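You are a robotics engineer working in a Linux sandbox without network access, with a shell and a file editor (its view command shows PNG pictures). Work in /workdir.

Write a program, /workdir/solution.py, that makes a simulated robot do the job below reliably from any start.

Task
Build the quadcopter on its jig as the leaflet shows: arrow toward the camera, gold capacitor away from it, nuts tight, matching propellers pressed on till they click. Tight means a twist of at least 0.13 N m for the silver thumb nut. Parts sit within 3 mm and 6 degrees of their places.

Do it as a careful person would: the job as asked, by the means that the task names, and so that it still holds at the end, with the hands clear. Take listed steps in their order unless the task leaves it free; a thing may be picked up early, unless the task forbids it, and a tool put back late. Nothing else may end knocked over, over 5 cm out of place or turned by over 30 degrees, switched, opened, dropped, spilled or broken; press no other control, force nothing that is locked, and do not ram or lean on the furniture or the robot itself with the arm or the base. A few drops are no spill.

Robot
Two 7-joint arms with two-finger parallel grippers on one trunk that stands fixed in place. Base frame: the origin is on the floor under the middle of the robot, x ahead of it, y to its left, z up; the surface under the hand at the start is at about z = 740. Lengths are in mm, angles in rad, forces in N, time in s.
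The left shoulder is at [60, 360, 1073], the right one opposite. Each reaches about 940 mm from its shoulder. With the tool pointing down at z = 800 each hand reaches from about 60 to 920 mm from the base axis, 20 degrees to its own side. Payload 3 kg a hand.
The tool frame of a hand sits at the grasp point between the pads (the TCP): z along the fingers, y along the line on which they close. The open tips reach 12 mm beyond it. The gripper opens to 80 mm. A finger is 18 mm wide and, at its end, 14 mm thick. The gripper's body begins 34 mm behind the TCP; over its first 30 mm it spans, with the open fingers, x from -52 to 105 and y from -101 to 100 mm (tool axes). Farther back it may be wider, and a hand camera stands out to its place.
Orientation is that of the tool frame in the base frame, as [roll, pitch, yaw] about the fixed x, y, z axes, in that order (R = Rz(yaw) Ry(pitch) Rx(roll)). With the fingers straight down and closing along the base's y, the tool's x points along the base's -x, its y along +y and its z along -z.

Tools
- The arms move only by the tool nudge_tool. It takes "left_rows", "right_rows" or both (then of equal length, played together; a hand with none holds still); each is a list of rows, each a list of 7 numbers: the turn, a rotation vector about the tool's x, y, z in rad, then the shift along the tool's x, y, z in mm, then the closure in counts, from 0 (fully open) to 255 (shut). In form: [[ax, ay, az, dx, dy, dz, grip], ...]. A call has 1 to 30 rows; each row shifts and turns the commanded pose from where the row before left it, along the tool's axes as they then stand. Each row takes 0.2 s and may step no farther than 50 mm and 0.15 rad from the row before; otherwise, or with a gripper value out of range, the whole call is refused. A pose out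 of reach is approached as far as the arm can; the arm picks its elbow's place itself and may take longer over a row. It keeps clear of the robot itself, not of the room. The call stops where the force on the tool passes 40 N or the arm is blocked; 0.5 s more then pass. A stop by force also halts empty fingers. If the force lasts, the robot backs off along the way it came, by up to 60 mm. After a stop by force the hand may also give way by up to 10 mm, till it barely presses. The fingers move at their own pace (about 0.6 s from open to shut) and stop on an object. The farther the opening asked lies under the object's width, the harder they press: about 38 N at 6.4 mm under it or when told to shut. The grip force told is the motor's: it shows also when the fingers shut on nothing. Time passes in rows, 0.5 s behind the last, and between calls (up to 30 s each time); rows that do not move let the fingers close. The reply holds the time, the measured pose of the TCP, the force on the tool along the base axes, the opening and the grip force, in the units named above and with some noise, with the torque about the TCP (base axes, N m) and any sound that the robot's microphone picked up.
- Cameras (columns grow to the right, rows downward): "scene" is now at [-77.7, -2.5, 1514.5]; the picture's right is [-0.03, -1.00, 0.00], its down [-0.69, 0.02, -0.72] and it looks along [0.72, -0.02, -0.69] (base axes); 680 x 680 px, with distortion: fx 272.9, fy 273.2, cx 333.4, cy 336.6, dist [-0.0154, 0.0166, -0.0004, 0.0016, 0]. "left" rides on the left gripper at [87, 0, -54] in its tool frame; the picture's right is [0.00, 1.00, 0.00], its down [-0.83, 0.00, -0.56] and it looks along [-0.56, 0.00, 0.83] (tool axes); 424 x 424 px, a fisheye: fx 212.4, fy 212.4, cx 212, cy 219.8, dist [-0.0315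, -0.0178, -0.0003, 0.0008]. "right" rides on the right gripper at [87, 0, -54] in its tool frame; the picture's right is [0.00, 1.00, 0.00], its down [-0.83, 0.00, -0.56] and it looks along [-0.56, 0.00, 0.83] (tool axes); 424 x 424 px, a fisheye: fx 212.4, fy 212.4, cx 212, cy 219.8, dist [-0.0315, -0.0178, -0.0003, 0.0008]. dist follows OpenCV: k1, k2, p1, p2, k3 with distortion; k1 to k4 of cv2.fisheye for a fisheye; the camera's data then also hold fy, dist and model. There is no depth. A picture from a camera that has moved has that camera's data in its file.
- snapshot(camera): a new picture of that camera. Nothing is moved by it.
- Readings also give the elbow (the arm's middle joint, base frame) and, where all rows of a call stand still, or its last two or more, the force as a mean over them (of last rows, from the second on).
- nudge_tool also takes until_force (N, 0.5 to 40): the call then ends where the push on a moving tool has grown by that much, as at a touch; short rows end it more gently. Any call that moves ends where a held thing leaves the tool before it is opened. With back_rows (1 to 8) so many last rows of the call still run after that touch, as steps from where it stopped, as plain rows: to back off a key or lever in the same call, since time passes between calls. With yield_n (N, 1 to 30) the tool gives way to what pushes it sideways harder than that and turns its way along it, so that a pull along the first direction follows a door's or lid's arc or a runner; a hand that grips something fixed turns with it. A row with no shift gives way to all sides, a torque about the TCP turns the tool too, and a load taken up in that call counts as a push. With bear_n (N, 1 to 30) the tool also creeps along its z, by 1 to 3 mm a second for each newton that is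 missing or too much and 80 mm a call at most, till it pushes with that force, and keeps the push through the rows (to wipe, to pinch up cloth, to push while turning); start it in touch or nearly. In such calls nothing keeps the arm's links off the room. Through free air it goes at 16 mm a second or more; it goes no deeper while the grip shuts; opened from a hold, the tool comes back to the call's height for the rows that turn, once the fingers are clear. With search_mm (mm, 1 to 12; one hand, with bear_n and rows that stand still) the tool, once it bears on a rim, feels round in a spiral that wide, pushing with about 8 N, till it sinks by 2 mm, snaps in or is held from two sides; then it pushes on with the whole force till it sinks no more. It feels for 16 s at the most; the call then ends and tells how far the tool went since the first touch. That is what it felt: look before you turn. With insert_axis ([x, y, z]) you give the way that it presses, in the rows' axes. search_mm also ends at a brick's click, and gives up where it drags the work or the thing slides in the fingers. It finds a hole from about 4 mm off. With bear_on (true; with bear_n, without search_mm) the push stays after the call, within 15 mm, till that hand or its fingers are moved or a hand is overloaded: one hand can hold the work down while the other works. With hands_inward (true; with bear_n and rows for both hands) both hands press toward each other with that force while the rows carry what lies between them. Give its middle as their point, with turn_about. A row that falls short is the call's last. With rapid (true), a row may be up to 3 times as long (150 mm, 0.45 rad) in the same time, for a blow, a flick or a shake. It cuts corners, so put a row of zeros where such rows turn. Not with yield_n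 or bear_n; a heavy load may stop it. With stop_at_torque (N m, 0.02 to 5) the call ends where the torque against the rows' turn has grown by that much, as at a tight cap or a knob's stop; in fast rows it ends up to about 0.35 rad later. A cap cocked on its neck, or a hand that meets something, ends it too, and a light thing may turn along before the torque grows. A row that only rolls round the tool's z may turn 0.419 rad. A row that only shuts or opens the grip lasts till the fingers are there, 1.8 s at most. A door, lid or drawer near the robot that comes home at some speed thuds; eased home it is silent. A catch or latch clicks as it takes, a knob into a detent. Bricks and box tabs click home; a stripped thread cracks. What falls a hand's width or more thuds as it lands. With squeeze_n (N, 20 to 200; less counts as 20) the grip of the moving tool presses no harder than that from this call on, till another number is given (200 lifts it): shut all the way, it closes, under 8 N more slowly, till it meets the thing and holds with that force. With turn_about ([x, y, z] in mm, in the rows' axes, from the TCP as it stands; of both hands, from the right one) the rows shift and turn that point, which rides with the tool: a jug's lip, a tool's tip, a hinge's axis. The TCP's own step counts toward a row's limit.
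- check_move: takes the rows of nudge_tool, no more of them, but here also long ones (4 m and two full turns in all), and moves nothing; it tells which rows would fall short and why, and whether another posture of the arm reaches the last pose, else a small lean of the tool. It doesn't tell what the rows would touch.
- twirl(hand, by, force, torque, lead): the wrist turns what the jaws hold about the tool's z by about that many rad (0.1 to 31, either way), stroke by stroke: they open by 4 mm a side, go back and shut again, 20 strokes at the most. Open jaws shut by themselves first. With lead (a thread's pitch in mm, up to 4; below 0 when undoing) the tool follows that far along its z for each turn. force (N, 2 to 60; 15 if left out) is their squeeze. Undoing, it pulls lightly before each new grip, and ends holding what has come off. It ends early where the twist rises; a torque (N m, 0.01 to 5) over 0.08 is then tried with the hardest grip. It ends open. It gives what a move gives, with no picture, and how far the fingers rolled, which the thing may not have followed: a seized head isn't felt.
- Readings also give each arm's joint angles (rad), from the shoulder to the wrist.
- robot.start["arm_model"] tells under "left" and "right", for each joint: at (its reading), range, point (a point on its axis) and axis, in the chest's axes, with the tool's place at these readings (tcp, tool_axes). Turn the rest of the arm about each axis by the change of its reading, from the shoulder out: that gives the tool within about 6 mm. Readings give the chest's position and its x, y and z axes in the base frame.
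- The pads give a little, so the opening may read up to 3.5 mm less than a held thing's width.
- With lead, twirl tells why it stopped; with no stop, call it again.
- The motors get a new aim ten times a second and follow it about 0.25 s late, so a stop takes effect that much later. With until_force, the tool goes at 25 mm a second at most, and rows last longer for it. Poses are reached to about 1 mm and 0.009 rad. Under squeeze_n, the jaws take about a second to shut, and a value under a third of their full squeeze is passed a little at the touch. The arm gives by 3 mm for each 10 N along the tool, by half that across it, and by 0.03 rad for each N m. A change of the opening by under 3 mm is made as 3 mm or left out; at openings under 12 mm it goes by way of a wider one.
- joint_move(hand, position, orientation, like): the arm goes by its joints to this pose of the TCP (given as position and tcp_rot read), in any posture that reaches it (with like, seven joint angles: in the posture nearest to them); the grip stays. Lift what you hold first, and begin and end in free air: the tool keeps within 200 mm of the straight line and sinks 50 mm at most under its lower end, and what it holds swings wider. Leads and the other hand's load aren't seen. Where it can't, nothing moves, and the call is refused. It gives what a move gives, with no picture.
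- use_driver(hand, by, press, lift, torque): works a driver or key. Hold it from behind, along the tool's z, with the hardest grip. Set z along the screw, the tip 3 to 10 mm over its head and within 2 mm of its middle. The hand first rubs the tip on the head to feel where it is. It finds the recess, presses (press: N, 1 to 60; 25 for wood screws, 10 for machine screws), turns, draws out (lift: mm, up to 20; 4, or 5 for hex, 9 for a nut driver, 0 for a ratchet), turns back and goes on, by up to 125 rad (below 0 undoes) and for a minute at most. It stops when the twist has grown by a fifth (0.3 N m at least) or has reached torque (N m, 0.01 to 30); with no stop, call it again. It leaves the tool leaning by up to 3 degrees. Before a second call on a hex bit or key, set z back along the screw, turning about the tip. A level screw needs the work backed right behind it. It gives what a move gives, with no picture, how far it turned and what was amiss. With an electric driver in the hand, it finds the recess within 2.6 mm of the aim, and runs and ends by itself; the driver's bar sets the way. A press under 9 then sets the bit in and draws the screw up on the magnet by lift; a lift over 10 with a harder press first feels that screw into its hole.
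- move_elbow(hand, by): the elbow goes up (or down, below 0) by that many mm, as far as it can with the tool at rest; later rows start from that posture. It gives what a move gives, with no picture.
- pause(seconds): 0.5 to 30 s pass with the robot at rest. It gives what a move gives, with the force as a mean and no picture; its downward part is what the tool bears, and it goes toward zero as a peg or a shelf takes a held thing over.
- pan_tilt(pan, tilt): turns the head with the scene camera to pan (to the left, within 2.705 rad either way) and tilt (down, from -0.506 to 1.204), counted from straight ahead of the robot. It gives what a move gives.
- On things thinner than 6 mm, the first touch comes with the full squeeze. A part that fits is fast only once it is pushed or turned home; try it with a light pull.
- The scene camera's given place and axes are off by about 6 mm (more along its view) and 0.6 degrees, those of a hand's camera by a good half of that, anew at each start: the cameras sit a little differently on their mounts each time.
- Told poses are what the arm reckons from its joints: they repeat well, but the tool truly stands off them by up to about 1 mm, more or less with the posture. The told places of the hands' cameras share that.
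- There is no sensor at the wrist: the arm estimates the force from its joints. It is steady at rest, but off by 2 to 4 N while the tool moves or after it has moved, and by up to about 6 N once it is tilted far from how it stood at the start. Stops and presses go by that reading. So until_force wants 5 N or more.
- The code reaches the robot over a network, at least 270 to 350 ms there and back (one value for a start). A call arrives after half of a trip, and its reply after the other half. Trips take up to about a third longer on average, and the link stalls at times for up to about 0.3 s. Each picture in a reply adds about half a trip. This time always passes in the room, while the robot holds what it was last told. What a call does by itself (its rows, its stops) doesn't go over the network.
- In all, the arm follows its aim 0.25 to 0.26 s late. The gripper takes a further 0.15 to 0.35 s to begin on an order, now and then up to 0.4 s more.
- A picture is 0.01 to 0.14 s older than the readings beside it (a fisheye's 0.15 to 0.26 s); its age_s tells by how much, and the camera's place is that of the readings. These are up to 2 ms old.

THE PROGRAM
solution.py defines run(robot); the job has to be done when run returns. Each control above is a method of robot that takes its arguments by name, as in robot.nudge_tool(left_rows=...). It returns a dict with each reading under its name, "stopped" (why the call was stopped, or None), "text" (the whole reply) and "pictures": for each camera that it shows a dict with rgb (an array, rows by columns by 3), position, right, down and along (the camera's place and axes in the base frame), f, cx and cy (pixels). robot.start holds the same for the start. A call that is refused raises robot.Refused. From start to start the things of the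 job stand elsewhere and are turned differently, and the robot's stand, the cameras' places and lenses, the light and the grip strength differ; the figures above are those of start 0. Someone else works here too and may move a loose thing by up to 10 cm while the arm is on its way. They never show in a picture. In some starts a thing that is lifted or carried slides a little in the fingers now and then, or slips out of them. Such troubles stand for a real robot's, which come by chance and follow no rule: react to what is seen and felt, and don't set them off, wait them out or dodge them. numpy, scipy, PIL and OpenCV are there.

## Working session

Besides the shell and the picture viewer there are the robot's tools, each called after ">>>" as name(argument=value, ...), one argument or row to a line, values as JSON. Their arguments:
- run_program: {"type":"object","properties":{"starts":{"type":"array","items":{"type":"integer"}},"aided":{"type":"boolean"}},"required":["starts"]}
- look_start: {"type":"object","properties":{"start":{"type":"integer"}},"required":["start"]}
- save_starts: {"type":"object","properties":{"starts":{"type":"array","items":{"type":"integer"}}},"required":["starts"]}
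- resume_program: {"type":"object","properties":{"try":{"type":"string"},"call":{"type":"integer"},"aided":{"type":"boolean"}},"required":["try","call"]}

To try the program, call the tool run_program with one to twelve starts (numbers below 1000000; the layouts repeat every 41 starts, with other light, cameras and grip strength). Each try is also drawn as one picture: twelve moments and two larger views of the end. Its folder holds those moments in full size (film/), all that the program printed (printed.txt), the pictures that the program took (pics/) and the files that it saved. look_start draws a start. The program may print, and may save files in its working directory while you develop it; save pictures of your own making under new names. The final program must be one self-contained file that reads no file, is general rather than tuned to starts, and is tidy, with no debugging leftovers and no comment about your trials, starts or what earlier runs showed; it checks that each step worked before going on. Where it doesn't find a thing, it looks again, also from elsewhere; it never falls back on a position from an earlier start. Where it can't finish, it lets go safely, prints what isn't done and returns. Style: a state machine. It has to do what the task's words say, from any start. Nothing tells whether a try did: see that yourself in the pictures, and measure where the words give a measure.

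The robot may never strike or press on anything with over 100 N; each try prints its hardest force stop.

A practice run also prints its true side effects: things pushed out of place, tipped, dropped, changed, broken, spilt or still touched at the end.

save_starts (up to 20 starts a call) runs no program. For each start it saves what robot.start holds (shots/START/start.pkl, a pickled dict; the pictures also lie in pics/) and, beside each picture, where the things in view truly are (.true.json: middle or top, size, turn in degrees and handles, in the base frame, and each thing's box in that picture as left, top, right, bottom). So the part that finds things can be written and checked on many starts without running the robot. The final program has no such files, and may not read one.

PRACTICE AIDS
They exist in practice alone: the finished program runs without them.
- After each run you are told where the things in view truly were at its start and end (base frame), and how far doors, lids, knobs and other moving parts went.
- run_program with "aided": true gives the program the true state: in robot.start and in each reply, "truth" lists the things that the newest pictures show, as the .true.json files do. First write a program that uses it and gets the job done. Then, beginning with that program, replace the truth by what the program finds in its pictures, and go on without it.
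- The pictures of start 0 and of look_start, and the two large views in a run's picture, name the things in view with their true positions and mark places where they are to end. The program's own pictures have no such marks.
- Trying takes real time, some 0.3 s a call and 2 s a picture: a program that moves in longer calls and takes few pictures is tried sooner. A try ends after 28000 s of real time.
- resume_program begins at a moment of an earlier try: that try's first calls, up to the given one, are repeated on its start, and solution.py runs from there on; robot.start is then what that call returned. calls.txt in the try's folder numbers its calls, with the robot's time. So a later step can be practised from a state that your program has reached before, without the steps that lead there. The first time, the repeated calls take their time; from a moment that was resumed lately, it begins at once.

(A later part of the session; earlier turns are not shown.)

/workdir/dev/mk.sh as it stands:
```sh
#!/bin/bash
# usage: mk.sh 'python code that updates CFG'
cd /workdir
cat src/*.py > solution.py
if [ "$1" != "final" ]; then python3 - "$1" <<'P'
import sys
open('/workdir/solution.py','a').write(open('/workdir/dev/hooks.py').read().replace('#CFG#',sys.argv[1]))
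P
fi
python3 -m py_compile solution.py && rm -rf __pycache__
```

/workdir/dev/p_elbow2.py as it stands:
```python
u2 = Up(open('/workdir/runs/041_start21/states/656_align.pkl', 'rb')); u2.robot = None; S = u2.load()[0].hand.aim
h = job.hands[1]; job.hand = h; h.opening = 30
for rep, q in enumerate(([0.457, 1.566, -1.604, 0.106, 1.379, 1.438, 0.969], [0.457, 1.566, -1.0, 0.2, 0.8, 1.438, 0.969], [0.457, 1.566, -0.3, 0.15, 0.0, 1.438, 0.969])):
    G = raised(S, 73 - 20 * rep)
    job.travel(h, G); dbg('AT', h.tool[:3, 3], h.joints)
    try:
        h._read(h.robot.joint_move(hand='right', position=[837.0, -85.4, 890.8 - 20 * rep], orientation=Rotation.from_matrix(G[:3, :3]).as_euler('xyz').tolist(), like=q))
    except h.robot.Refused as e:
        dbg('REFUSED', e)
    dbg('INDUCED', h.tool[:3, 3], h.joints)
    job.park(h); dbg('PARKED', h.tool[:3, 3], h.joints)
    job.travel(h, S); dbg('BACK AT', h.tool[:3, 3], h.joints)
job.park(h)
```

```bash
cd /workdir; cat src/c_vision.py
```

```text
# ---------------------------------------------------------------- seeing

STUFFS = list(LOOKS)
UNKNOWN = len(STUFFS)
LOOK_TABLE = np.array([*LOOKS.values(), LOOKS["vague"]])
UPWARD = 0.25       # silver mirrors its surroundings, and shows its own colour only where it faces up this much
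AGREED = 0.45       # the share of a shape's edges that have to be found
# The turns that leave a part upright, on its side in eight directions, or upside down.
ATTITUDES = ([(0, 0, 0)] + [np.pi / 2 * np.array([np.cos(way), np.sin(way), 0]) for way in np.arange(8) * np.pi / 4]
             + [(np.pi, 0, 0)])
MOUNT = pose((86.6, 0, -53.4), Rotation.from_matrix([[0, -0.8268, -0.5625], [1, 0, 0], [0, -0.5625, 0.8268]])
             .as_matrix())


def tint(rgb):
    """Brightness and two hues of colours that are scaled to the gripper's white."""
    red, green, blue = np.moveaxis(np.maximum(rgb, 0), -1, 0)
    total = red + green + blue + 0.25
    return np.stack([np.log(total / 3.25), (red - green) / total, ((red + green) / 2 - blue) / total], -1)


def misfit(tints, stuff):
    """How unlike the stuffs (by number) these tints are, in squared spreads."""
    looks = LOOK_TABLE[stuff]
    return (((tints - looks[..., :3]) / looks[..., [3, 4, 4]]) ** 2).sum(-1)


class View:
    """One picture of a hand's fisheye, with where the hand stood and what is accounted for in it."""

    def __init__(self, picture, gap, mount):
        axes = np.array([picture[name] for name in ("right", "down", "along")], float).T
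        self.tool = pose(picture["position"], Rotation.from_matrix(axes).as_matrix()) @ inv(MOUNT)
        self.camera = self.tool @ mount
        self.hand = (self.tool, hand_solids(round(gap, 1)))
        self.focal = np.array([picture["f"], picture["fy"]], float)
        self.centre = np.array([picture["cx"], picture["cy"]], float)
        self.bend = np.append(np.array(picture["dist"], float)[::-1], 1.0)
        rgb = np.asarray(picture["rgb"], np.float32)
        body = self.pixels([(20, y, -46) for y in range(-30, 31, 2)], MOUNT).round().astype(int)
        self.rgb = rgb / np.median(cv2.blur(rgb, (5, 5))[body[:, 1], body[:, 0]], axis=0)
        self.tints = tint(cv2.GaussianBlur(self.rgb, (0, 0), 0.8))
        self.matches = {}
        self.size = rgb.shape[1::-1]
        grid = np.stack(np.meshgrid(*(np.arange(0.5, size, 2) for size in self.size)), -1)
        self.fan = self.rays(grid) @ self.camera[:3, :3]
        self.depth = self._enlarged(np.where(self.inside(grid, 3), np.inf, 0))
        self.known = np.maximum(self.match("table"), self.match("wood"))
        self.explain([self.hand])

    def _enlarged(self, image):
        return cv2.resize(image.astype(np.float32), self.size, interpolation=cv2.INTER_NEAREST)

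    def explain(self, scene):
        """Note what the scene's things hide (depth) and which colours they account for (known)."""
        rays = self.fan.reshape(-1, 3) @ self.camera[:3, :3].T
        depth, stuff = (self._enlarged(found.reshape(self.fan.shape[:2])) for found in self.cast(rays, scene))
        self.depth = np.minimum(self.depth, depth)
        for number in np.unique(stuff[stuff != UNKNOWN]).astype(int):
            region = cv2.dilate((stuff == number).astype(np.uint8), np.ones((5, 5)))
            self.known = np.maximum(self.known, region * self.match(STUFFS[number]))

    def cells(self, points):
        """The rows and columns of the pixels that show these points."""
        pixels = np.clip(self.pixels(points) + 0.5, 0, np.array(self.size) - 1).astype(int)
        return pixels[..., 1], pixels[..., 0]

    def shows(self, point, within=450):
        return self.depth[self.cells(point)] > 0 and length(point - self.camera[:3, 3]) < within

    def pixels(self, points, camera=None):
        local = apply(inv(self.camera if camera is None else camera), points)
        off = length(local[..., :2]) + 1e-9
        angle = np.arctan2(off, local[..., 2])
        bent = angle * np.polyval(self.bend, np.minimum(angle, 1.5) ** 2)
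        return self.centre + self.focal * local[..., :2] * (bent / off)[..., None]

    def rays(self, pixels):
        plane = (pixels - self.centre) / self.focal
        bent = length(plane) + 1e-9
        angle = bent
        for _ in range(8):
            angle = bent / np.polyval(self.bend, np.minimum(angle, 1.5) ** 2)
        local = np.concatenate([plane * (np.sin(angle) / bent)[..., None], np.cos(angle)[..., None]], -1)
        return local @ self.camera[:3, :3].T

    def point(self, pixels, height):
        """Where the pixels' rays reach that height."""
        eye, rays = self.camera[:3, 3], self.rays(np.asarray(pixels, float))
        return eye + rays * ((height - eye[2]) / np.minimum(rays[..., 2], -0.05))[..., None]

    def inside(self, pixels, margin=0):
        return ((length((pixels - self.centre) / self.focal) < 1 - margin / self.focal[0])
                & (pixels > margin).all(-1) & (pixels < np.array(self.size) - 1 - margin).all(-1))

    def colours(self, pixels):
        grid = np.asarray(pixels, np.float32).reshape(len(pixels), -1, 2)
        found = cv2.remap(self.rgb, grid[..., 0], grid[..., 1], cv2.INTER_CUBIC)
        return found.reshape(*pixels.shape[:-1], 3)

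    def match(self, stuff):
        """How well each pixel fits a stuff, from 0 to 1."""
        if stuff not in self.matches:
            self.matches[stuff] = 1 / (1 + (misfit(self.tints, STUFFS.index(stuff)) / 9) ** 2)
        return self.matches[stuff]

    def cast(self, rays, scene):
        """Depth and stuff of what each ray meets first among the scene's (pose, solids)."""
        depth, stuff = np.full(len(rays), np.inf), np.full(len(rays), UNKNOWN)
        for place, solids in scene:
            eye, local = apply(inv(place), self.camera[:3, 3]), rays @ place[:3, :3]
            for solid in solids:
                far = solid.entry(eye, local)
                nearer = far < depth
                depth[nearer], stuff[nearer] = far[nearer], STUFFS.index(solid.stuff)
                if solid.stuff == "silver":
                    upward = solid.normals_at(eye + local[nearer] * far[nearer, None]) @ place[2, :3]
                    stuff[np.flatnonzero(nearer)[upward < UPWARD]] = STUFFS.index("vague")
        return depth, stuff


class Edges:
    """The visible edges of a shape in a view, and where the picture really shows them."""

    def __init__(self, view, place, solids, others, reach):
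        self.view = view
        self._sample(place, solids)
        self._keep_visible(place, [(place, solids)] + others, reach)
        self.expected = len(self.points)
        self.weights = np.zeros(0)
        if self.expected:
            self._measure(reach)

    def _sample(self, place, solids):
        eye = apply(inv(place), self.view.camera[:3, 3])
        corners = np.vstack([solid.corners for solid in solids])
        pixels = self.view.pixels(apply(place, corners))
        first, starts, ends, shares = 0, [], [], []
        for solid in solids:
            for chain in solid.outlines(eye):
                chain = chain + first
                run = np.append(0, np.cumsum(length(np.diff(pixels[chain], axis=0)) + 1e-6))
                marks = np.arange(1.0, run[-1], 2.0)
                link = np.searchsorted(run, marks) - 1
                share = (marks - run[link]) / (run[link + 1] - run[link])
                clear = solid.smooth | (np.minimum(marks - run[link], run[link + 1] - marks) > 1.5)
                starts.append(chain[link][clear])
                ends.append(chain[link + 1][clear])
                shares.append(share[clear])
            first += len(solid.corners)
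        self.starts, self.ends, self.shares = (np.concatenate(part) for part in (starts, ends, shares))
        along = corners[self.ends] - corners[self.starts]
        self.points = corners[self.starts] + self.shares[:, None] * along
        self.pixels = self.view.pixels(apply(place, self.points))
        way = self.view.pixels(apply(place, self.points + 0.01 * along)) - self.pixels
        self.normals = way[:, ::-1] * (1, -1) / (length(way)[:, None] + 1e-12)
        self.sides = np.zeros((len(way), 2), int)

    def _keep(self, mask):
        for name in ("starts", "ends", "shares", "points", "pixels", "normals", "sides"):
            setattr(self, name, getattr(self, name)[mask])

    def _keep_visible(self, place, scene, reach):
        self._keep(self.view.inside(self.pixels, reach + 4))
        beside = np.array([-2.2, -0.4, 0, 0.4, 2.2])[:, None, None]
        rays = self.view.rays(self.pixels + beside * self.normals).reshape(-1, 3)
        depth, stuff = (found.reshape(5, -1) for found in self.view.cast(rays, scene))
        in_front = depth[2] > length(apply(place, self.points) - self.view.camera[:3, 3]) - 0.4
        self.sides = stuff[[1, 3]].T
        self._keep(in_front & (stuff[0] == stuff[1]) & (stuff[3] == stuff[4]) & (stuff[1] != stuff[3])
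                   & (stuff != STUFFS.index("vague")).all(0))

    def _measure(self, reach):
        across = np.arange(-reach - 3, reach + 3.1, 0.5)
        line = self.pixels[:, None] + across[:, None] * self.normals[:, None]
        way = self.normals[:, None, ::-1] * (1, -1)
        profile = sum(self.view.colours(line + shift * way) for shift in (-1, 0, 1)) / 3
        before, after = profile[:, :-8], profile[:, 8:]
        change = after - before
        slope = ((profile[:, 5:-3] - profile[:, 3:-5] + 0.5 * (profile[:, 6:-2] - profile[:, 2:-6]))
                 * change).sum(-1) / (length(change) + 1e-6)
        tints = tint(before), tint(after)
        cost, swapped = (sum(np.minimum(misfit(tints[i], self.sides[:, [order[i]]]), 30) for i in (0, 1))
                         for order in ((0, 1), (1, 0)))
        peak = (slope >= np.roll(slope, 1, 1)) & (slope > np.roll(slope, -1, 1)) & (slope > 0.04)
        peak[:, [0, 1, -2, -1]] = False
        score = ((peak & (cost < 16) & (cost < swapped - 1)) * np.sqrt(np.abs(slope))
                 * np.exp(-cost / 16 - (across[4:-4] / reach) ** 2 / 2))
        rows, best = np.arange(len(score)), np.clip(score.argmax(1), 2, score.shape[1] - 3)
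        low, top, high = (slope[rows, best + shift] for shift in (-1, 0, 1))
        offset = across[4:-4][best] + 0.25 * (low - high) / np.minimum(low - 2 * top + high, -1e-6)
        found = score[rows, best] > 0
        self.pixels = self.pixels + offset[:, None] * self.normals
        self.weights = np.minimum(top / 0.25, 1.0)[found]
        self._keep(found)

    def errors(self, place, camera=None):
        """How far, in pixels, the shape's edges lie from the measured ones."""
        return ((self.view.pixels(apply(place, self.points), camera) - self.pixels) * self.normals).sum(1)


def solve(errors, edges, values, spreads, reach):
    """Robust least squares of the edges' errors; the values are drawn toward zero within their spreads."""
    weights = np.concatenate([edge.weights for edge in edges])
    tolerance = max(reach / 2.5, 0.8)
    now = errors(values)
    slopes = np.column_stack([(errors(values + delta) - now) / 1e-3 for delta in np.diag(spreads * 1e-3)])
    change = np.zeros(len(values))
    for _ in range(8):
        trust = weights / (1 + ((now + slopes @ change) / tolerance) ** 2) ** 2
        normal = slopes.T @ (trust[:, None] * slopes) + np.eye(len(values))
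        change = -np.linalg.solve(normal, slopes.T @ (trust * now) + values / spreads)
    agreed = (np.abs(now + slopes @ change) < 1).sum() / max(sum(edge.expected for edge in edges), 20)
    return values + spreads * change, agreed


def refine(views, place, solids, others, spreads, axes=None, reaches=(6, 4, 2.5, 2)):
    """The pose near place at which the shape's edges fit the views, and the share of them that do.
    The spreads tell how far it may shift along the axes (or else its own) and turn about them."""
    axes = place if axes is None else axes

    def moved(change):
        return axes @ step(change) @ inv(axes) @ place

    values, spreads = np.zeros(6), np.array(spreads, float)
    for reach in reaches:
        edges = [Edges(view, moved(values), solids, [view.hand] + others, reach) for view in views]
        values, agreed = solve(lambda now: np.concatenate([edge.errors(moved(now)) for edge in edges]),
                               edges, values, spreads, reach)
    return step(step_of(moved(values))), agreed


def evidence(views, kind, places):
    """For each pose: by how much a part there would account better for the views, over how much of them,
    and over how much if nothing hid it."""
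    points, normals, stuffs = kind.skin
    turns = places[:, :3, :3].transpose(0, 2, 1)
    points, normals = points @ turns + places[:, None, :3, 3], normals @ turns
    names, layers = np.unique(stuffs, return_inverse=True)
    plain = (stuffs != "silver") | (normals[..., 2] > UPWARD)
    sums = np.zeros((3, len(places)))
    for view in views:
        sight = points - view.camera[:3, 3]
        far = np.sqrt(np.einsum("...i,...i", sight, sight))
        facing = np.maximum(-np.einsum("...i,...i", normals, sight) / far, 0)
        area = plain * facing / np.maximum(far.mean(1, keepdims=True), 80) ** 2
        rows, columns = view.cells(points)
        seen = area * (view.depth[rows, columns] > far - 3)
        gain = np.array([view.match(name) for name in names])[layers, rows, columns] - view.known[rows, columns]
        sums += [(seen * gain).sum(1), seen.sum(1), area.sum(1)]
    return sums


def likeness(views, kind, place):
    """How well the views show the part at this place, from -1 to 1 (None: it is mostly out of sight)."""
    sums = np.array([evidence([view], kind, place[None])[:, 0] for view in views]).reshape(-1, 3)
    gain, seen, _ = sums[sums[:, 1] > 0.5 * sums[:, 2]].sum(0)
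    return gain / seen if seen else None


def climb(views, kind, places, floor, sway=0.0):
    """The best pose that is bred from these, in finer and finer steps; its tilt may change if there is a sway."""
    rng, places = np.random.default_rng(0), np.array(places)
    freedom = np.array([sway > 0, sway > 0, 1]) * min(2.5 / kind.size, 0.03)
    for spread in np.geomspace(8, 0.6, 9):
        heights = places[:, 2, :3] @ kind.skin[0].T
        places[:, 2, 3] = np.maximum(np.minimum(places[:, 2, 3], floor + 105 - heights.max(1)), floor - heights.min(1))
        best = places[np.argsort(-evidence(views, kind, places)[0])[:12]]
        places = np.repeat(best, 160 // len(best), 0)
        steps = rng.normal(size=(len(places), 6)) * spread * rng.uniform(0.2, 1.2, (len(places), 1))
        middles = places[:, :3, :3] @ kind.middle + places[:, :3, 3] + steps[:, :3]
        places[:, :3, :3] = Rotation.from_rotvec(steps[:, 3:] * freedom).as_matrix() @ places[:, :3, :3]
        places[:, :3, 3] = middles - places[:, :3, :3] @ kind.middle
        places = np.concatenate([best, places])
    return best[0]


def stands_alone(views, kind, place):
    """Whether what lies round the part is accounted for, so that it isn't just a piece of something larger."""
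    angles = np.linspace(0, 2 * np.pi, 40)
    ring = apply(place, kind.middle) + (kind.size + 6) * np.column_stack([np.cos(angles), np.sin(angles), 0 * angles])
    known = np.concatenate([view.known[view.cells(ring)][view.depth[view.cells(ring)] > 100] for view in views])
    return known.sum() > 0.5 * len(known)


def pinpoint(views, kind, place, others, sway):
    """The pose near this that fits the views best, and the share of its edges that agree (0: it isn't there)."""
    if (likeness(views, kind, place) or 0) < 0.15:
        return place, 0
    spreads = [3, 3, 3, sway / 3 + 1e-5, sway / 3 + 1e-5, 0.1]
    fits = [refine(views, place, kind.solids, others, spreads, pose(apply(place, kind.middle)))]
    if kind.period > np.pi:
        # Its front and its back may look much alike.
        place = fits[0][0] @ flat(0, 0, 0, np.pi)
        fits.append(refine(views, place, kind.solids, others, spreads, pose(apply(place, kind.middle))))
    return max(fits, key=lambda fit: fit[1] + (likeness(views, kind, fit[0]) or 0))


def patches(view, kind, table):
    """Roughly where the patches of a kind's colour lie that nothing accounts for."""
    mask = (view.match(kind.mark) - view.known > 0.4) & (view.depth > 0)
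    _, _, stats, middles = cv2.connectedComponentsWithStats(mask.astype(np.uint8))
    for middle, area in zip(middles[1:], stats[1:, cv2.CC_STAT_AREA]):
        point = view.point(middle, table + 20)
        scale = view.focal[0] / length(point - view.camera[:3, 3])
        around = tuple(slice(max(int(at - 70 * scale), 0), int(at + 70 * scale) + 1) for at in middle[::-1])
        if view.shows(point) and 0.15 < area / scale ** 2 / kind.mark_area < 4 and view.known[around].mean() > 0.4:
            yield point


def guesses(kind, eye, point, table, attitude, sway):
    """Poses of a part that has a patch of its colour on the ray through this point, within sway of the attitude."""
    rng, count = np.random.default_rng(0), 700
    turns = (Rotation.from_rotvec(rng.normal(size=(count, 3)) * sway) * Rotation.from_rotvec(attitude)
             * Rotation.from_rotvec(rng.uniform(0, 2 * np.pi, (count, 1)) * (0, 0, 1)))
    anchors = turns.apply(rng.choice([solid.middle for solid in kind.solids if solid.stuff == kind.mark], count))
    places = np.tile(np.eye(4), (count, 1, 1))
    places[:, :3, :3] = turns.as_matrix()
    lowest = (places[:, 2, :3] @ kind.skin[0].T).min(1)
    levels = table + BOLT_TOP * rng.uniform(size=count) ** 2 + anchors[:, 2] - lowest
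    places[:, :3, 3] = eye + (point - eye) * ((levels - eye[2]) / (point[2] - eye[2]))[:, None] - anchors
    return places


def discover(views, kind, others, table, tumbled=False):
    """The parts of a kind that the views show beside the others: upright ones, or in any attitude."""
    attitudes = [((0, 0, 0), 0.0)] + [(attitude, kind.sway) for attitude in ATTITUDES if tumbled]
    found, tried = [], []
    for view in views:
        for point in list(patches(view, kind, table)):
            if view.known[view.cells(point)] > 0.5 or any(length(point - other) < 8 for other in tried):
                continue
            tried.append(point)
            showing, best = [one for one in views if one.shows(point)], (None, AGREED + 0.17 * kind.plain)
            for attitude, sway in attitudes:
                rough = guesses(kind, view.camera[:3, 3], point, table, attitude, sway)
                rough = climb(showing, kind, rough, table - 1, sway)
                fit = pinpoint(showing, kind, rough, others, sway) if stands_alone(showing, kind, rough) else (rough, 0)
                if fit[1] > max(best[1], AGREED + 0.08 * (sway > 0)):
                    best = fit[0], fit[1] + 0.04
            if best[0] is not None and all(length(apply(best[0], kind.middle) - one.middle) > 8 for one in found):
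                found.append(Thing(kind, kind.way_up(best[0])))
                others = others + [found[-1].shape]
                for one in views:
                    one.explain(others[-1:])
    return found


def calibrate(views, jig):
    """How the camera sits on the hand, and where the jig stands, from views of the jig and the fingers."""
    seen = []
    for view in views:
        rough = climb([view], JIG, [jig], jig[2, 3] - 8)
        place, agreed = refine([view], rough, JIG.solids, [], [6, 6, 6, 0.03, 0.03, 0.05], reaches=(9, 6, 4, 2.5))
        if agreed > AGREED:
            seen.append(Edges(view, place, JIG.solids, [view.hand], 2))
    if len(seen) < 4:
        return None
    values = np.zeros(10 + 3 * len(seen))
    spreads = np.array([4] * 3 + [0.01] * 3 + [10, 10, 1, 0.1] + [0.3] * 3 * len(seen))
    fingers = []

    def errors(now):
        mount, place = MOUNT @ step(now[:6]), jig @ flat(*now[6:10])
        return np.concatenate(
            [edge.errors(place, pose(shift) @ edge.view.tool @ mount)
             for edge, shift in zip(seen, now[10:].reshape(-1, 3))]
            + [edge.errors(np.eye(4), mount) for edge in fingers])

    for reach in (40, 15, 5, 5, 3, 2):
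        values, agreed = solve(errors, seen + fingers, values, spreads, reach)
        for view in views:
            view.camera = view.tool @ MOUNT @ step(values[:6])
        if reach <= 5:
            fingers = [Edges(edge.view, *edge.view.hand, [], reach) for edge in seen[:3]]
    return (MOUNT @ step(values[:6]), jig @ flat(*values[6:10])) if agreed > AGREED else None


class Ground:
    """A map of the table's plane: where it is bare, where wood lies and where the leaflet stands."""

    CELL = 5.0

    def __init__(self, height):
        cells = np.meshgrid(np.arange(450, 1200, self.CELL), np.arange(-700, 700, self.CELL), [height], indexing="ij")
        self.points = np.stack(cells, -1)[:, :, 0]
        self.shares = {stuff: np.zeros(self.points.shape[:2]) for stuff in ("table", "wood", "paper")}
        self.range = np.full(self.points.shape[:2], 520.0)

    def add(self, view):
        """Take over the cells that this view shows about as closely as any before."""
        cells, far = view.cells(self.points), length(self.points - view.camera[:3, 3])
        clear = cv2.erode(np.isinf(view.depth).astype(np.uint8), np.ones((5, 5))) > 0
        better = clear[cells] & (far < self.range + 30)
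        self.range[better] = far[better]
        for stuff, share in self.shares.items():
            share[better] = view.match(stuff)[cells][better]

    def _areas(self, stuff, gaps, least):
        mask = cv2.morphologyEx((self.shares[stuff] > 0.5).astype(np.uint8), cv2.MORPH_CLOSE, np.ones((gaps, gaps)))
        return cv2.morphologyEx(mask, cv2.MORPH_OPEN, np.ones((least, least))) > 0

    def cells(self, points):
        cells = np.round((points - self.points[0, 0])[:, :2] / self.CELL).astype(int)
        return tuple(np.clip(cells, 0, np.array(self.range.shape) - 1).T)

    def bare(self, points):
        """How far the table is bare round each cell, and free of these points."""
        mask = self._areas("table", 3, 3).astype(np.uint8)
        mask[self.cells(points)] = 0
        return cv2.distanceTransform(mask, cv2.DIST_L2, 5) * self.CELL

    def wood(self):
        """Points just under the top of the tray and of the rack's board."""
        return self.points[self._areas("wood", 3, 3)] + (0, 0, TRAY_TOP - 2.5)

    def leaflet(self, behind):
        """Points on the face of the leaflet, which leans back."""
        paper = self._areas("paper", 5, 9) & (self.points[..., 0] > behind)
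        foot = self.points[paper & (paper.cumsum(0) == 1)]
        return (foot[:, None] + np.arange(0, 300, 8)[:, None] * (0.25, 0, 1)).reshape(-1, 3)
```

```bash
cd /workdir; cat src/e_plan.py; nproc
```

```text
# ---------------------------------------------------------------- choosing a grip

FINGER_ROOMS = {13.0: 0, 6.0: 2.5}      # how much wider than a part the fingers open, and at what cost
LEANS = (0, 4, -4, 8, -8, 12, -12, 16, -16, 21, -21, 26, -26, 31, -31, 36, -36, 40, -40, -45, -50, -55)
ROLL = 0.6                              # how far the line on which the fingers close may slope
RELEASES = np.array([tool_pose((0, 0, 0), 0, lean) @ spin((roll, 0, 0))
                     for lean in np.radians(range(-55, 56, 5)) for roll in np.radians(range(-30, 31, 10))])


@dataclass(eq=False)
class Grip:
    """A way to hold a kind of part."""
    tool: np.ndarray            # the tool's pose in the part's frame
    width: float
    opening: float
    cost: float
    rest: np.ndarray = None     # of a pinch: the most upright pose over the table in which it can let go of the part


@dataclass(eq=False)
class Move:
    """A hand takes a part at one pose of its tool and lets go of it at another."""
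    hand: Hand
    grip: Grip
    pick: np.ndarray
    put: np.ndarray
    cost: float
    aside: bool = False         # the part goes to a rest on the table, to be taken anew


@lru_cache(maxsize=None)
def grips(kind):
    found = []
    for hold in kind.holds:
        for heading, lean, room in itertools.product(hold.headings, LEANS, FINGER_ROOMS):
            angle = np.radians(lean)
            tips = (hold.along, 0, hold.depth + 9 * abs(np.sin(angle)) + 4 * np.cos(angle))
            cost = (hold.cost + FINGER_ROOMS[room] + abs(lean) / 6 + (lean / 20) ** 2
                    + abs(wrap(heading - hold.headings[0], 180)) / 15)
            tool = backed(tool_pose(tips, np.radians(heading), angle), 8)
            found.append(Grip(tool, hold.width, hold.width + room, cost))
    return sorted(found, key=lambda grip: grip.cost)


def tip_height(tools, opening):
    """How low the open fingers reach at these poses."""
    lean, roll, down, height = tools[..., 2, :].T
    return height + 12 * down - 9 * np.abs(lean) - (opening / 2 + 15.5) * np.abs(roll)


def pinches(kind, place, table):
    """Grips on a part that lies anyhow: across any two faces, wherever the rest of it is out of the way."""
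    rng, (points, normals, _), down = np.random.default_rng(0), kind.skin, -place[2, :3]
    itself = Surroundings(np.vstack([kind.frame, points]), -np.inf, [])
    for point, normal in zip(points, normals):
        normal = unit(normal - down * np.clip(normal @ down, -0.12, 0.12))
        width = 200 - min(solid.entry(point - 200 * normal, normal[None])[0] for solid in kind.solids)
        if not 2 < width < OPEN - max(FINGER_ROOMS) or abs(normal @ down) > ROLL:
            continue
        middle, wide = point - normal * width / 2, round(width + max(FINGER_ROOMS))
        for across in normal * rng.choice((1, -1), (100, 1)):
            level = unit(np.cross(across, down))
            lean, aside, depth = rng.uniform((min(LEANS), -6.5, 3.5), (max(LEANS), 6.5, 12))
            tool = (pose(middle, np.column_stack([level, across, np.cross(level, across)]))
                    @ spin((0, -np.radians(lean), 0)) @ pose((aside, 0, depth - 12)))
            tool = pose(down * min(tip_height(place @ tool, wide) - table - 0.4, 0)) @ tool
            area = contact(kind, tool, width)
            if area > 8 and itself.clearance(tool, round(width + 2.5), wide, margin=0) > 0:
                cost, rest = best_release(kind, tool, wide)
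                cost += 200 / area + 12 / width + length(middle - kind.middle) / 6
                for room, more in FINGER_ROOMS.items():
                    yield Grip(tool, width, round(width + room), cost + more, rest)


def contact(kind, tool, width):
    """Over how many square mm the pads bear on the part, leaving out their rims."""
    spots = apply(tool, np.mgrid[-7:8, -1:2:2, -3:10].reshape(3, -1).T * (1, width / 2 - 0.3, 1))
    inside = np.min([solid.gap(spots) for solid in kind.solids], axis=0) < 0
    return inside.reshape(15, 2, 13).all(1).sum()


def best_release(kind, tool, opening):
    """The cost and the pose of a part so held that is as upright and as low over the table as the hand allows."""
    ups, hull = RELEASES[:, 2, :3].T, np.vstack([solid.corners for solid in hand_hull(SHUT, opening)])
    lowest, upright = (apply(inv(tool), kind.frame) @ ups).min(0), tool[2, :3] @ ups
    heights = np.maximum(-lowest, 3.5 - (hull @ ups).min(0))
    tilts = np.arccos(np.clip(np.abs(upright) if kind.reversible else upright, -1, 1))
    costs = (20 * tilts + 20 * (tilts > 0.3) + heights + lowest + 3 * ups[2]
             + 0.3 * (heights + apply(inv(tool), kind.middle) @ ups))
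    best = costs.argmin()
    return costs[best], raised(RELEASES[best], heights[best]) @ inv(tool)


@dataclass(eq=False)
class Surroundings:
    """What a hand has to keep clear of."""
    points: np.ndarray
    table: float
    mishaps: list               # poses of the tool that didn't work out

    def near(self, point, lowest):
        close = (length(self.points[:, :2] - point[:2]) < 270) & (self.points[:, 2] > lowest - 12)
        return Surroundings(self.points[close], self.table, self.mishaps)

    def clearance(self, tool, narrow, wide, margin=2):
        """How much room the hand has at this pose. All but the finger tips needs a margin on top."""
        local, least = apply(inv(tool), self.points), 30.0
        for solid in hand_hull(narrow, wide):
            near = local[((local - solid.middle) ** 2).sum(1) < (solid.radius + least) ** 2]
            room = solid.gap(near).min(initial=99)
            if solid.stuff != "pad":
                room = min(room, apply(tool, solid.corners)[:, 2].min() - self.table) - margin
            least = min(least, room)
        return least

    def misgiving(self, tool):
        return sum(10 * np.exp(-length(step_of(inv(tool) @ other) / ([8] * 3 + [0.4] * 3)) ** 2)
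                   for other in self.mishaps)


class Station:
    """A place of a part, and how the hands can hold it there."""

    def __init__(self, kind, place, surroundings, cost=0.0):
        self.cost, self.stances = cost, {}
        self.surroundings = surroundings.near(place[:3, 3], apply(place, kind.frame)[:, 2].min())
        self.places = place @ np.array(kind.turns())

    def stance(self, hand, grip):
        """The cost and the tool's pose of the best way for this hand to have this grip here (None: there is none)."""
        if (hand, grip) not in self.stances:
            self.stances[hand, grip] = self._best_stance(hand, grip)
        return self.stances[hand, grip]

    def cheapest(self, choices):
        """The least that any of these hands and grips costs here."""
        least = np.inf
        for hand, grip in choices:
            stance = grip.cost < least and self.stance(hand, grip)
            least = min(least, grip.cost + stance[0]) if stance else least
        return least

    def _best_stance(self, hand, grip):
        tools = self.places @ grip.tool
        spare, twist = np.minimum(hand.spare_reach(tools), hand.spare_reach(backed(tools, 45))), hand.twist(tools)
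        roll, down, tips = tools[:, 2, 1], tools[:, 2, 2], tip_height(tools, grip.opening)
        cramped = np.maximum(np.maximum(twist - TWIST_RANGE[1] + 0.4, TWIST_RANGE[0] + 0.3 - twist), 0)
        costs = 30 / np.maximum(spare, 1) + 0.35 * np.abs(twist) + 3 * cramped + 8 * np.abs(roll)
        possible = (spare > 2.5) & (down < -0.5) & (np.abs(roll) < ROLL) & (tips > self.surroundings.table + 0.3)
        best = None
        for number in sorted(np.flatnonzero(possible), key=costs.__getitem__):
            if best and costs[number] >= best[0]:
                break
            room = self.surroundings.clearance(tools[number], grip.width, grip.opening)
            if room > 0.8:
                cost = costs[number] + max(0, 4 / room - 0.5) + self.surroundings.misgiving(tools[number])
                best = (cost, tools[number]) if not best or cost < best[0] else best
        return best


def link(start, end, choices, limit):
    """The cheapest move from one station to another that costs less than the limit."""
    best = None
    for hand, grip in choices:
        if grip.cost >= limit:
            break
        pick = start.stance(hand, grip)
        put = pick and grip.cost + pick[0] < limit and end.stance(hand, grip)
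        if put and grip.cost + pick[0] + put[0] < limit:
            best = Move(hand, grip, pick[1], put[1], grip.cost + pick[0] + put[0])
            limit = best.cost
    return best


def plan(choices, source, seat, rests):
    """The next move of an upright part: to its seat, or to one of the rests (cheapest first)."""
    best = link(source, seat, choices, 60)
    taking, fitting = source.cheapest(choices), seat.cheapest(choices)
    for rest in rests:
        limit = (best.cost if best else 90) - rest.cost
        if limit < taking + fitting + 3:
            break
        first = link(source, rest, choices, limit - fitting)
        second = first and link(seat, rest, choices, limit - first.cost)
        if second:
            best = Move(first.hand, first.grip, first.pick, first.put, first.cost + second.cost + rest.cost, True)
    return best


def salvage(hands, thing, source, rests):
    """The move that gets a fallen or wedged part out by some pinch, and leaves it as upright as can be."""
    choices = sorted(pinches(thing.kind, thing.place, source.surroundings.table), key=lambda grip: grip.cost)
    picks = ((hand, grip, source.stance(hand, grip)) for grip in choices for hand in hands)
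    picks = itertools.islice((pick for pick in picks if pick[2]), 40)
    for hand, grip, (cost, pick) in sorted(picks, key=lambda pick: pick[1].cost + pick[2][0]):
        put = best_put(rests(grip.rest), hand, grip)
        if put:
            return Move(hand, grip, pick, put[1], grip.cost + cost + put[0], True)
    return None


def best_put(rests, hand, grip):
    """The cost and the tool's pose of the best way to set a part so held down on one of the rests (None: no way)."""
    best = None
    for rest in itertools.islice(rests, 400):
        if best and rest.cost + 2 > best[0]:
            break
        put = rest.stance(hand, grip)
        if put and (not best or rest.cost + put[0] < best[0]):
            best = rest.cost + put[0], put[1]
    return best


2
```

```bash
cd /workdir; dev/mk.sh final; cp -r src /tmp/src_044; cp solution.py /tmp/solution_044.py; md5sum solution.py; wc -l solution.py; tail -5 solution.py; awk 'length>120' solution.py | wc -l; grep -n "open(\|truth\|pickle\|dbg\|CFG" solution.py
```

```text
bbaf221b3599783eb258fef2f64d0ede  solution.py
1862 solution.py
        print("Not done: " + ", ".join(undone) if undone else "The quadcopter is built.")


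def run(robot):
    Job(robot).run()
0
```

>>> run_program(
  starts=[40,28,29,33,36,103],
)

```text
start 40: the program ran to its end; ended at 2367 s after 887 calls; force stops 0; side effects: none; picture: runs/044_start40/film.png
truly, at the start (base frame, mm): orange motor arm middle [641.0, 382.0, 778.0], turned 0.0 degrees; green motor arm middle [642.0, 322.0, 778.0], turned 0.0 degrees; orange motor arm middle [642.0, 202.0, 778.0], turned 0.0 degrees; green motor arm middle [642.0, 262.0, 778.0], turned 0.0 degrees; speed controller middle [748.0, -266.0, 763.0], turned -86.0 degrees; flight controller middle [834.0, -260.0, 763.0], turned -86.0 degrees; top plate middle [803.0, -388.0, 765.0], turned -86.0 degrees; red sleeve middle [663.0, -258.0, 763.0], turned -86.0 degrees; red sleeve middle [668.0, -317.0, 763.0], turned -86.0 degrees; red sleeve middle [672.0, -377.0, 763.0], turned -86.0 degrees; red sleeve middle [677.0, -437.0, 763.0], turned -86.0 degrees; small orange propeller middle [869.0, 338.0, 750.0], turned -19.0 degrees; small green propeller middle [782.0, 449.0, 750.0], turned -6.0 degrees; small orange propeller middle [864.0, 275.0, 750.0], turned -7.0 degrees; small green propeller middle [814.0, 210.0, 750.0], turned 10.0 degrees; silver thumb nut middle [599.0, -262.0, 755.0], turned -176.0 degrees
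truly, at the end (base frame, mm): orange motor arm middle [696.0, 53.0, 780.0], turned 136.0 degrees; green motor arm middle [697.0, -54.0, 780.0], turned -134.0 degrees; orange motor arm middle [805.0, -53.0, 780.0], turned -44.0 degrees; green motor arm middle [804.0, 54.0, 780.0], turned 44.0 degrees; speed controller middle [755.0, 0.0, 774.0], turned -89.0 degrees; flight controller middle [750.0, 0.0, 783.0], turned -90.0 degrees; top plate middle [750.0, 0.0, 806.0], turned -90.0 degrees; red sleeve middle [782.0, -32.0, 784.0], turned -97.0 degrees; red sleeve middle [718.0, -33.0, 784.0], turned -68.0 degrees; red sleeve middle [718.0, 31.0, 784.0], turned -97.0 degrees; small orange propeller middle [661.0, 87.0, 797.0], turned -44.0 degrees; small green propeller middle [839.0, 88.0, 797.0], turned 45.0 degrees; small orange propeller middle [840.0, -87.0, 797.0], turned 136.0 degrees; small green propeller middle [663.0, -89.0, 797.0], turned 45.0 degrees; silver thumb nut middle [782.0, 32.0, 809.0], turned 163.0 degrees; silver thumb nut middle [782.0, -32.0, 809.0], turned 133.0 degrees
far right propeller: the part lies differently than it seemed
The quadcopter is built.

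start 28: the program ran to its end; ended at 2288 s after 852 calls; force stops 0; side effects: none; picture: runs/044_start28/film.png
truly, at the start (base frame, mm): orange motor arm middle [682.0, 319.0, 778.0], turned -3.0 degrees; green motor arm middle [678.0, 259.0, 778.0], turned -3.0 degrees; orange motor arm middle [671.0, 139.0, 778.0], turned -3.0 degrees; green motor arm middle [675.0, 199.0, 778.0], turned -3.0 degrees; speed controller middle [804.0, -185.0, 763.0], turned -95.0 degrees; flight controller middle [889.0, -193.0, 763.0], turned -95.0 degrees; top plate middle [838.0, -314.0, 765.0], turned -95.0 degrees; red sleeve middle [722.0, -162.0, 763.0], turned -95.0 degrees; red sleeve middle [716.0, -222.0, 763.0], turned -95.0 degrees; red sleeve middle [710.0, -282.0, 763.0], turned -95.0 degrees; red sleeve middle [704.0, -341.0, 763.0], turned -95.0 degrees; small orange propeller middle [847.0, 338.0, 750.0], turned -3.0 degrees; small green propeller middle [820.0, 432.0, 750.0], turned 16.0 degrees; small orange propeller middle [846.0, 266.0, 750.0], turned 0.0 degrees; small green propeller middle [836.0, 185.0, 750.0], turned -9.0 degrees; silver thumb nut middle [657.0, -156.0, 755.0], turned 175.0 degrees
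truly, at the end (base frame, mm): orange motor arm middle [697.0, 54.0, 780.0], turned 135.0 degrees; green motor arm middle [697.0, -54.0, 780.0], turned -134.0 degrees; orange motor arm middle [804.0, -53.0, 780.0], turned -45.0 degrees; green motor arm middle [804.0, 54.0, 780.0], turned 45.0 degrees; speed controller middle [754.0, 0.0, 774.0], turned -90.0 degrees; flight controller middle [750.0, 0.0, 783.0], turned -90.0 degrees; top plate middle [750.0, 1.0, 806.0], turned -90.0 degrees; red sleeve middle [782.0, -32.0, 784.0], turned -127.0 degrees; red sleeve middle [718.0, -32.0, 784.0], turned -100.0 degrees; red sleeve middle [719.0, 32.0, 784.0], turned -125.0 degrees; small orange propeller middle [662.0, 88.0, 797.0], turned -45.0 degrees; small green propeller middle [838.0, 88.0, 797.0], turned 45.0 degrees; small orange propeller middle [839.0, -88.0, 797.0], turned -46.0 degrees; small green propeller middle [662.0, -89.0, 797.0], turned 46.0 degrees; silver thumb nut middle [782.0, 32.0, 809.0], turned 154.0 degrees; silver thumb nut middle [782.0, -32.0, 809.0], turned 129.0 degrees
The quadcopter is built.

start 29: the program ran to its end; ended at 1945 s after 682 calls; force stops 0; side effects: none; picture: runs/044_start29/film.png
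truly, at the start (base frame, mm): orange motor arm middle [645.0, 384.0, 778.0], turned -5.0 degrees; green motor arm middle [640.0, 324.0, 778.0], turned -5.0 degrees; orange motor arm middle [629.0, 205.0, 778.0], turned -5.0 degrees; green motor arm middle [634.0, 264.0, 778.0], turned -5.0 degrees; speed controller middle [806.0, -214.0, 763.0], turned -91.0 degrees; flight controller middle [892.0, -215.0, 763.0], turned -91.0 degrees; top plate middle [850.0, -339.0, 765.0], turned -91.0 degrees; red sleeve middle [722.0, -197.0, 763.0], turned -91.0 degrees; red sleeve middle [722.0, -257.0, 763.0], turned -91.0 degrees; red sleeve middle [721.0, -317.0, 763.0], turned -91.0 degrees; red sleeve middle [720.0, -377.0, 763.0], turned -91.0 degrees; small orange propeller middle [816.0, 332.0, 750.0], turned 14.0 degrees; small green propeller middle [797.0, 442.0, 750.0], turned 29.0 degrees; small orange propeller middle [806.0, 274.0, 750.0], turned 1.0 degrees; small green propeller middle [839.0, 160.0, 750.0], turned 0.0 degrees; silver thumb nut middle [657.0, -197.0, 755.0], turned 179.0 degrees
truly, at the end (base frame, mm): orange motor arm middle [696.0, 54.0, 780.0], turned 135.0 degrees; green motor arm middle [696.0, -53.0, 780.0], turned -136.0 degrees; orange motor arm middle [804.0, -53.0, 780.0], turned -44.0 degrees; green motor arm middle [804.0, 53.0, 780.0], turned 45.0 degrees; speed controller middle [754.0, 0.0, 774.0], turned -90.0 degrees; flight controller middle [750.0, 0.0, 783.0], turned -90.0 degrees; top plate middle [750.0, 0.0, 806.0], turned -90.0 degrees; red sleeve middle [782.0, -32.0, 784.0], turned -128.0 degrees; red sleeve middle [718.0, -32.0, 784.0], turned -73.0 degrees; red sleeve middle [719.0, 32.0, 784.0], turned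 -98.0 degrees; small orange propeller middle [662.0, 88.0, 797.0], turned -45.0 degrees; small green propeller middle [838.0, 88.0, 797.0], turned 45.0 degrees; small orange propeller middle [839.0, -88.0, 797.0], turned -45.0 degrees; small green propeller middle [661.0, -88.0, 797.0], turned 44.0 degrees; silver thumb nut middle [782.0, 32.0, 809.0], turned 146.0 degrees; silver thumb nut middle [782.0, -32.0, 809.0], turned 133.0 degrees
far right nut: the part isn't where it was seen
The quadcopter is built.

start 33: the program ran to its end; ended at 1912 s after 670 calls; force stops 0; side effects: none; picture: runs/044_start33/film.png
truly, at the start (base frame, mm): orange motor arm middle [666.0, 352.0, 778.0], turned -7.0 degrees; green motor arm middle [658.0, 292.0, 778.0], turned -7.0 degrees; orange motor arm middle [644.0, 173.0, 778.0], turned -7.0 degrees; green motor arm middle [651.0, 233.0, 778.0], turned -7.0 degrees; speed controller middle [791.0, -206.0, 763.0], turned -93.0 degrees; flight controller middle [877.0, -210.0, 763.0], turned -93.0 degrees; top plate middle [831.0, -333.0, 765.0], turned -93.0 degrees; red sleeve middle [708.0, -188.0, 763.0], turned -93.0 degrees; red sleeve middle [705.0, -248.0, 763.0], turned -93.0 degrees; red sleeve middle [702.0, -307.0, 763.0], turned -93.0 degrees; red sleeve middle [699.0, -367.0, 763.0], turned -93.0 degrees; small orange propeller middle [894.0, 328.0, 750.0], turned 0.0 degrees; small green propeller middle [841.0, 409.0, 750.0], turned 6.0 degrees; small orange propeller middle [837.0, 172.0, 750.0], turned -9.0 degrees; small green propeller middle [889.0, 247.0, 750.0], turned -9.0 degrees; silver thumb nut middle [643.0, -185.0, 755.0], turned 177.0 degrees
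truly, at the end (base frame, mm): orange motor arm middle [697.0, 55.0, 780.0], turned 134.0 degrees; green motor arm middle [697.0, -54.0, 780.0], turned -134.0 degrees; orange motor arm middle [804.0, -53.0, 780.0], turned -44.0 degrees; green motor arm middle [804.0, 53.0, 780.0], turned 45.0 degrees; speed controller middle [754.0, 0.0, 774.0], turned -90.0 degrees; flight controller middle [750.0, 0.0, 783.0], turned -90.0 degrees; top plate middle [750.0, 1.0, 806.0], turned -90.0 degrees; red sleeve middle [782.0, -32.0, 784.0], turned -121.0 degrees; red sleeve middle [718.0, -32.0, 784.0], turned -90.0 degrees; red sleeve middle [718.0, 33.0, 784.0], turned -113.0 degrees; small orange propeller middle [663.0, 90.0, 797.0], turned -46.0 degrees; small green propeller middle [839.0, 88.0, 797.0], turned 46.0 degrees; small orange propeller middle [839.0, -87.0, 797.0], turned 135.0 degrees; small green propeller middle [662.0, -89.0, 797.0], turned 45.0 degrees; silver thumb nut middle [782.0, 32.0, 809.0], turned 169.0 degrees; silver thumb nut middle [782.0, -32.0, 809.0], turned 116.0 degrees
far right propeller: the part lies differently than it seemed
The quadcopter is built.

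start 36: the program ran to its end; ended at 2046 s after 733 calls; force stops 0; side effects: none; picture: runs/044_start36/film.png
truly, at the start (base frame, mm): orange motor arm middle [635.0, 317.0, 778.0], turned 6.0 degrees; green motor arm middle [641.0, 257.0, 778.0], turned 6.0 degrees; orange motor arm middle [653.0, 137.0, 778.0], turned 6.0 degrees; green motor arm middle [647.0, 197.0, 778.0], turned 6.0 degrees; speed controller middle [783.0, -245.0, 763.0], turned -90.0 degrees; flight controller middle [869.0, -245.0, 763.0], turned -90.0 degrees; top plate middle [829.0, -370.0, 765.0], turned -90.0 degrees; red sleeve middle [699.0, -230.0, 763.0], turned -90.0 degrees; red sleeve middle [699.0, -290.0, 763.0], turned -90.0 degrees; red sleeve middle [699.0, -350.0, 763.0], turned -90.0 degrees; red sleeve middle [698.0, -410.0, 763.0], turned -90.0 degrees; small orange propeller middle [875.0, 366.0, 750.0], turned -3.0 degrees; small green propeller middle [858.0, 415.0, 750.0], turned -1.0 degrees; small orange propeller middle [835.0, 319.0, 750.0], turned -5.0 degrees; small green propeller middle [865.0, 185.0, 750.0], turned 17.0 degrees; silver thumb nut middle [634.0, -229.0, 755.0], turned 180.0 degrees
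truly, at the end (base frame, mm): orange motor arm middle [697.0, 54.0, 780.0], turned 134.0 degrees; green motor arm middle [696.0, -54.0, 780.0], turned -135.0 degrees; orange motor arm middle [804.0, -53.0, 780.0], turned -44.0 degrees; green motor arm middle [803.0, 53.0, 780.0], turned 45.0 degrees; speed controller middle [753.0, 0.0, 774.0], turned -90.0 degrees; flight controller middle [749.0, 0.0, 783.0], turned -90.0 degrees; top plate middle [750.0, 0.0, 806.0], turned -90.0 degrees; red sleeve middle [781.0, -32.0, 784.0], turned -145.0 degrees; red sleeve middle [718.0, -32.0, 784.0], turned -84.0 degrees; red sleeve middle [718.0, 32.0, 784.0], turned -93.0 degrees; small orange propeller middle [662.0, 89.0, 797.0], turned -46.0 degrees; small green propeller middle [838.0, 88.0, 797.0], turned 46.0 degrees; small orange propeller middle [839.0, -87.0, 797.0], turned -45.0 degrees; small green propeller middle [661.0, -88.0, 797.0], turned 44.0 degrees; silver thumb nut middle [782.0, 32.0, 809.0], turned 154.0 degrees; silver thumb nut middle [782.0, -32.0, 809.0], turned 130.0 degrees
The quadcopter is built.

start 103: the program ran to its end; ended at 2013 s after 721 calls; force stops 0; side effects: none; picture: runs/044_start103/film.png
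truly, at the start (base frame, mm): orange motor arm middle [680.0, 352.0, 778.0], turned -1.0 degrees; green motor arm middle [679.0, 292.0, 778.0], turned -1.0 degrees; orange motor arm middle [677.0, 172.0, 778.0], turned -1.0 degrees; green motor arm middle [678.0, 232.0, 778.0], turned -1.0 degrees; speed controller middle [793.0, -215.0, 763.0], turned -82.0 degrees; flight controller middle [879.0, -203.0, 763.0], turned -82.0 degrees; top plate middle [856.0, -332.0, 765.0], turned -82.0 degrees; red sleeve middle [708.0, -211.0, 763.0], turned -82.0 degrees; red sleeve middle [716.0, -270.0, 763.0], turned -82.0 degrees; red sleeve middle [724.0, -330.0, 763.0], turned -82.0 degrees; red sleeve middle [732.0, -389.0, 763.0], turned -82.0 degrees; small orange propeller middle [911.0, 365.0, 750.0], turned -2.0 degrees; small green propeller middle [852.0, 438.0, 750.0], turned 30.0 degrees; small orange propeller middle [910.0, 295.0, 750.0], turned -9.0 degrees; small green propeller middle [889.0, 131.0, 750.0], turned -31.0 degrees; silver thumb nut middle [644.0, -219.0, 755.0], turned -172.0 degrees
truly, at the end (base frame, mm): orange motor arm middle [696.0, 54.0, 780.0], turned 135.0 degrees; green motor arm middle [695.0, -54.0, 780.0], turned -135.0 degrees; orange motor arm middle [804.0, -53.0, 780.0], turned -44.0 degrees; green motor arm middle [804.0, 53.0, 780.0], turned 44.0 degrees; speed controller middle [754.0, 0.0, 774.0], turned -90.0 degrees; flight controller middle [750.0, 0.0, 783.0], turned -90.0 degrees; top plate middle [749.0, 1.0, 806.0], turned -90.0 degrees; red sleeve middle [782.0, -32.0, 784.0], turned -102.0 degrees; red sleeve middle [717.0, -32.0, 784.0], turned -75.0 degrees; red sleeve middle [717.0, 33.0, 784.0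], turned -95.0 degrees; small orange propeller middle [661.0, 89.0, 797.0], turned -46.0 degrees; small green propeller middle [839.0, 88.0, 797.0], turned 44.0 degrees; small orange propeller middle [839.0, -87.0, 797.0], turned -46.0 degrees; small green propeller middle [661.0, -88.0, 797.0], turned 47.0 degrees; silver thumb nut middle [782.0, 32.0, 809.0], turned 166.0 degrees; silver thumb nut middle [782.0, -32.0, 809.0], turned 134.0 degrees
near right nut: the part slipped out of the fingers
The quadcopter is built.
```

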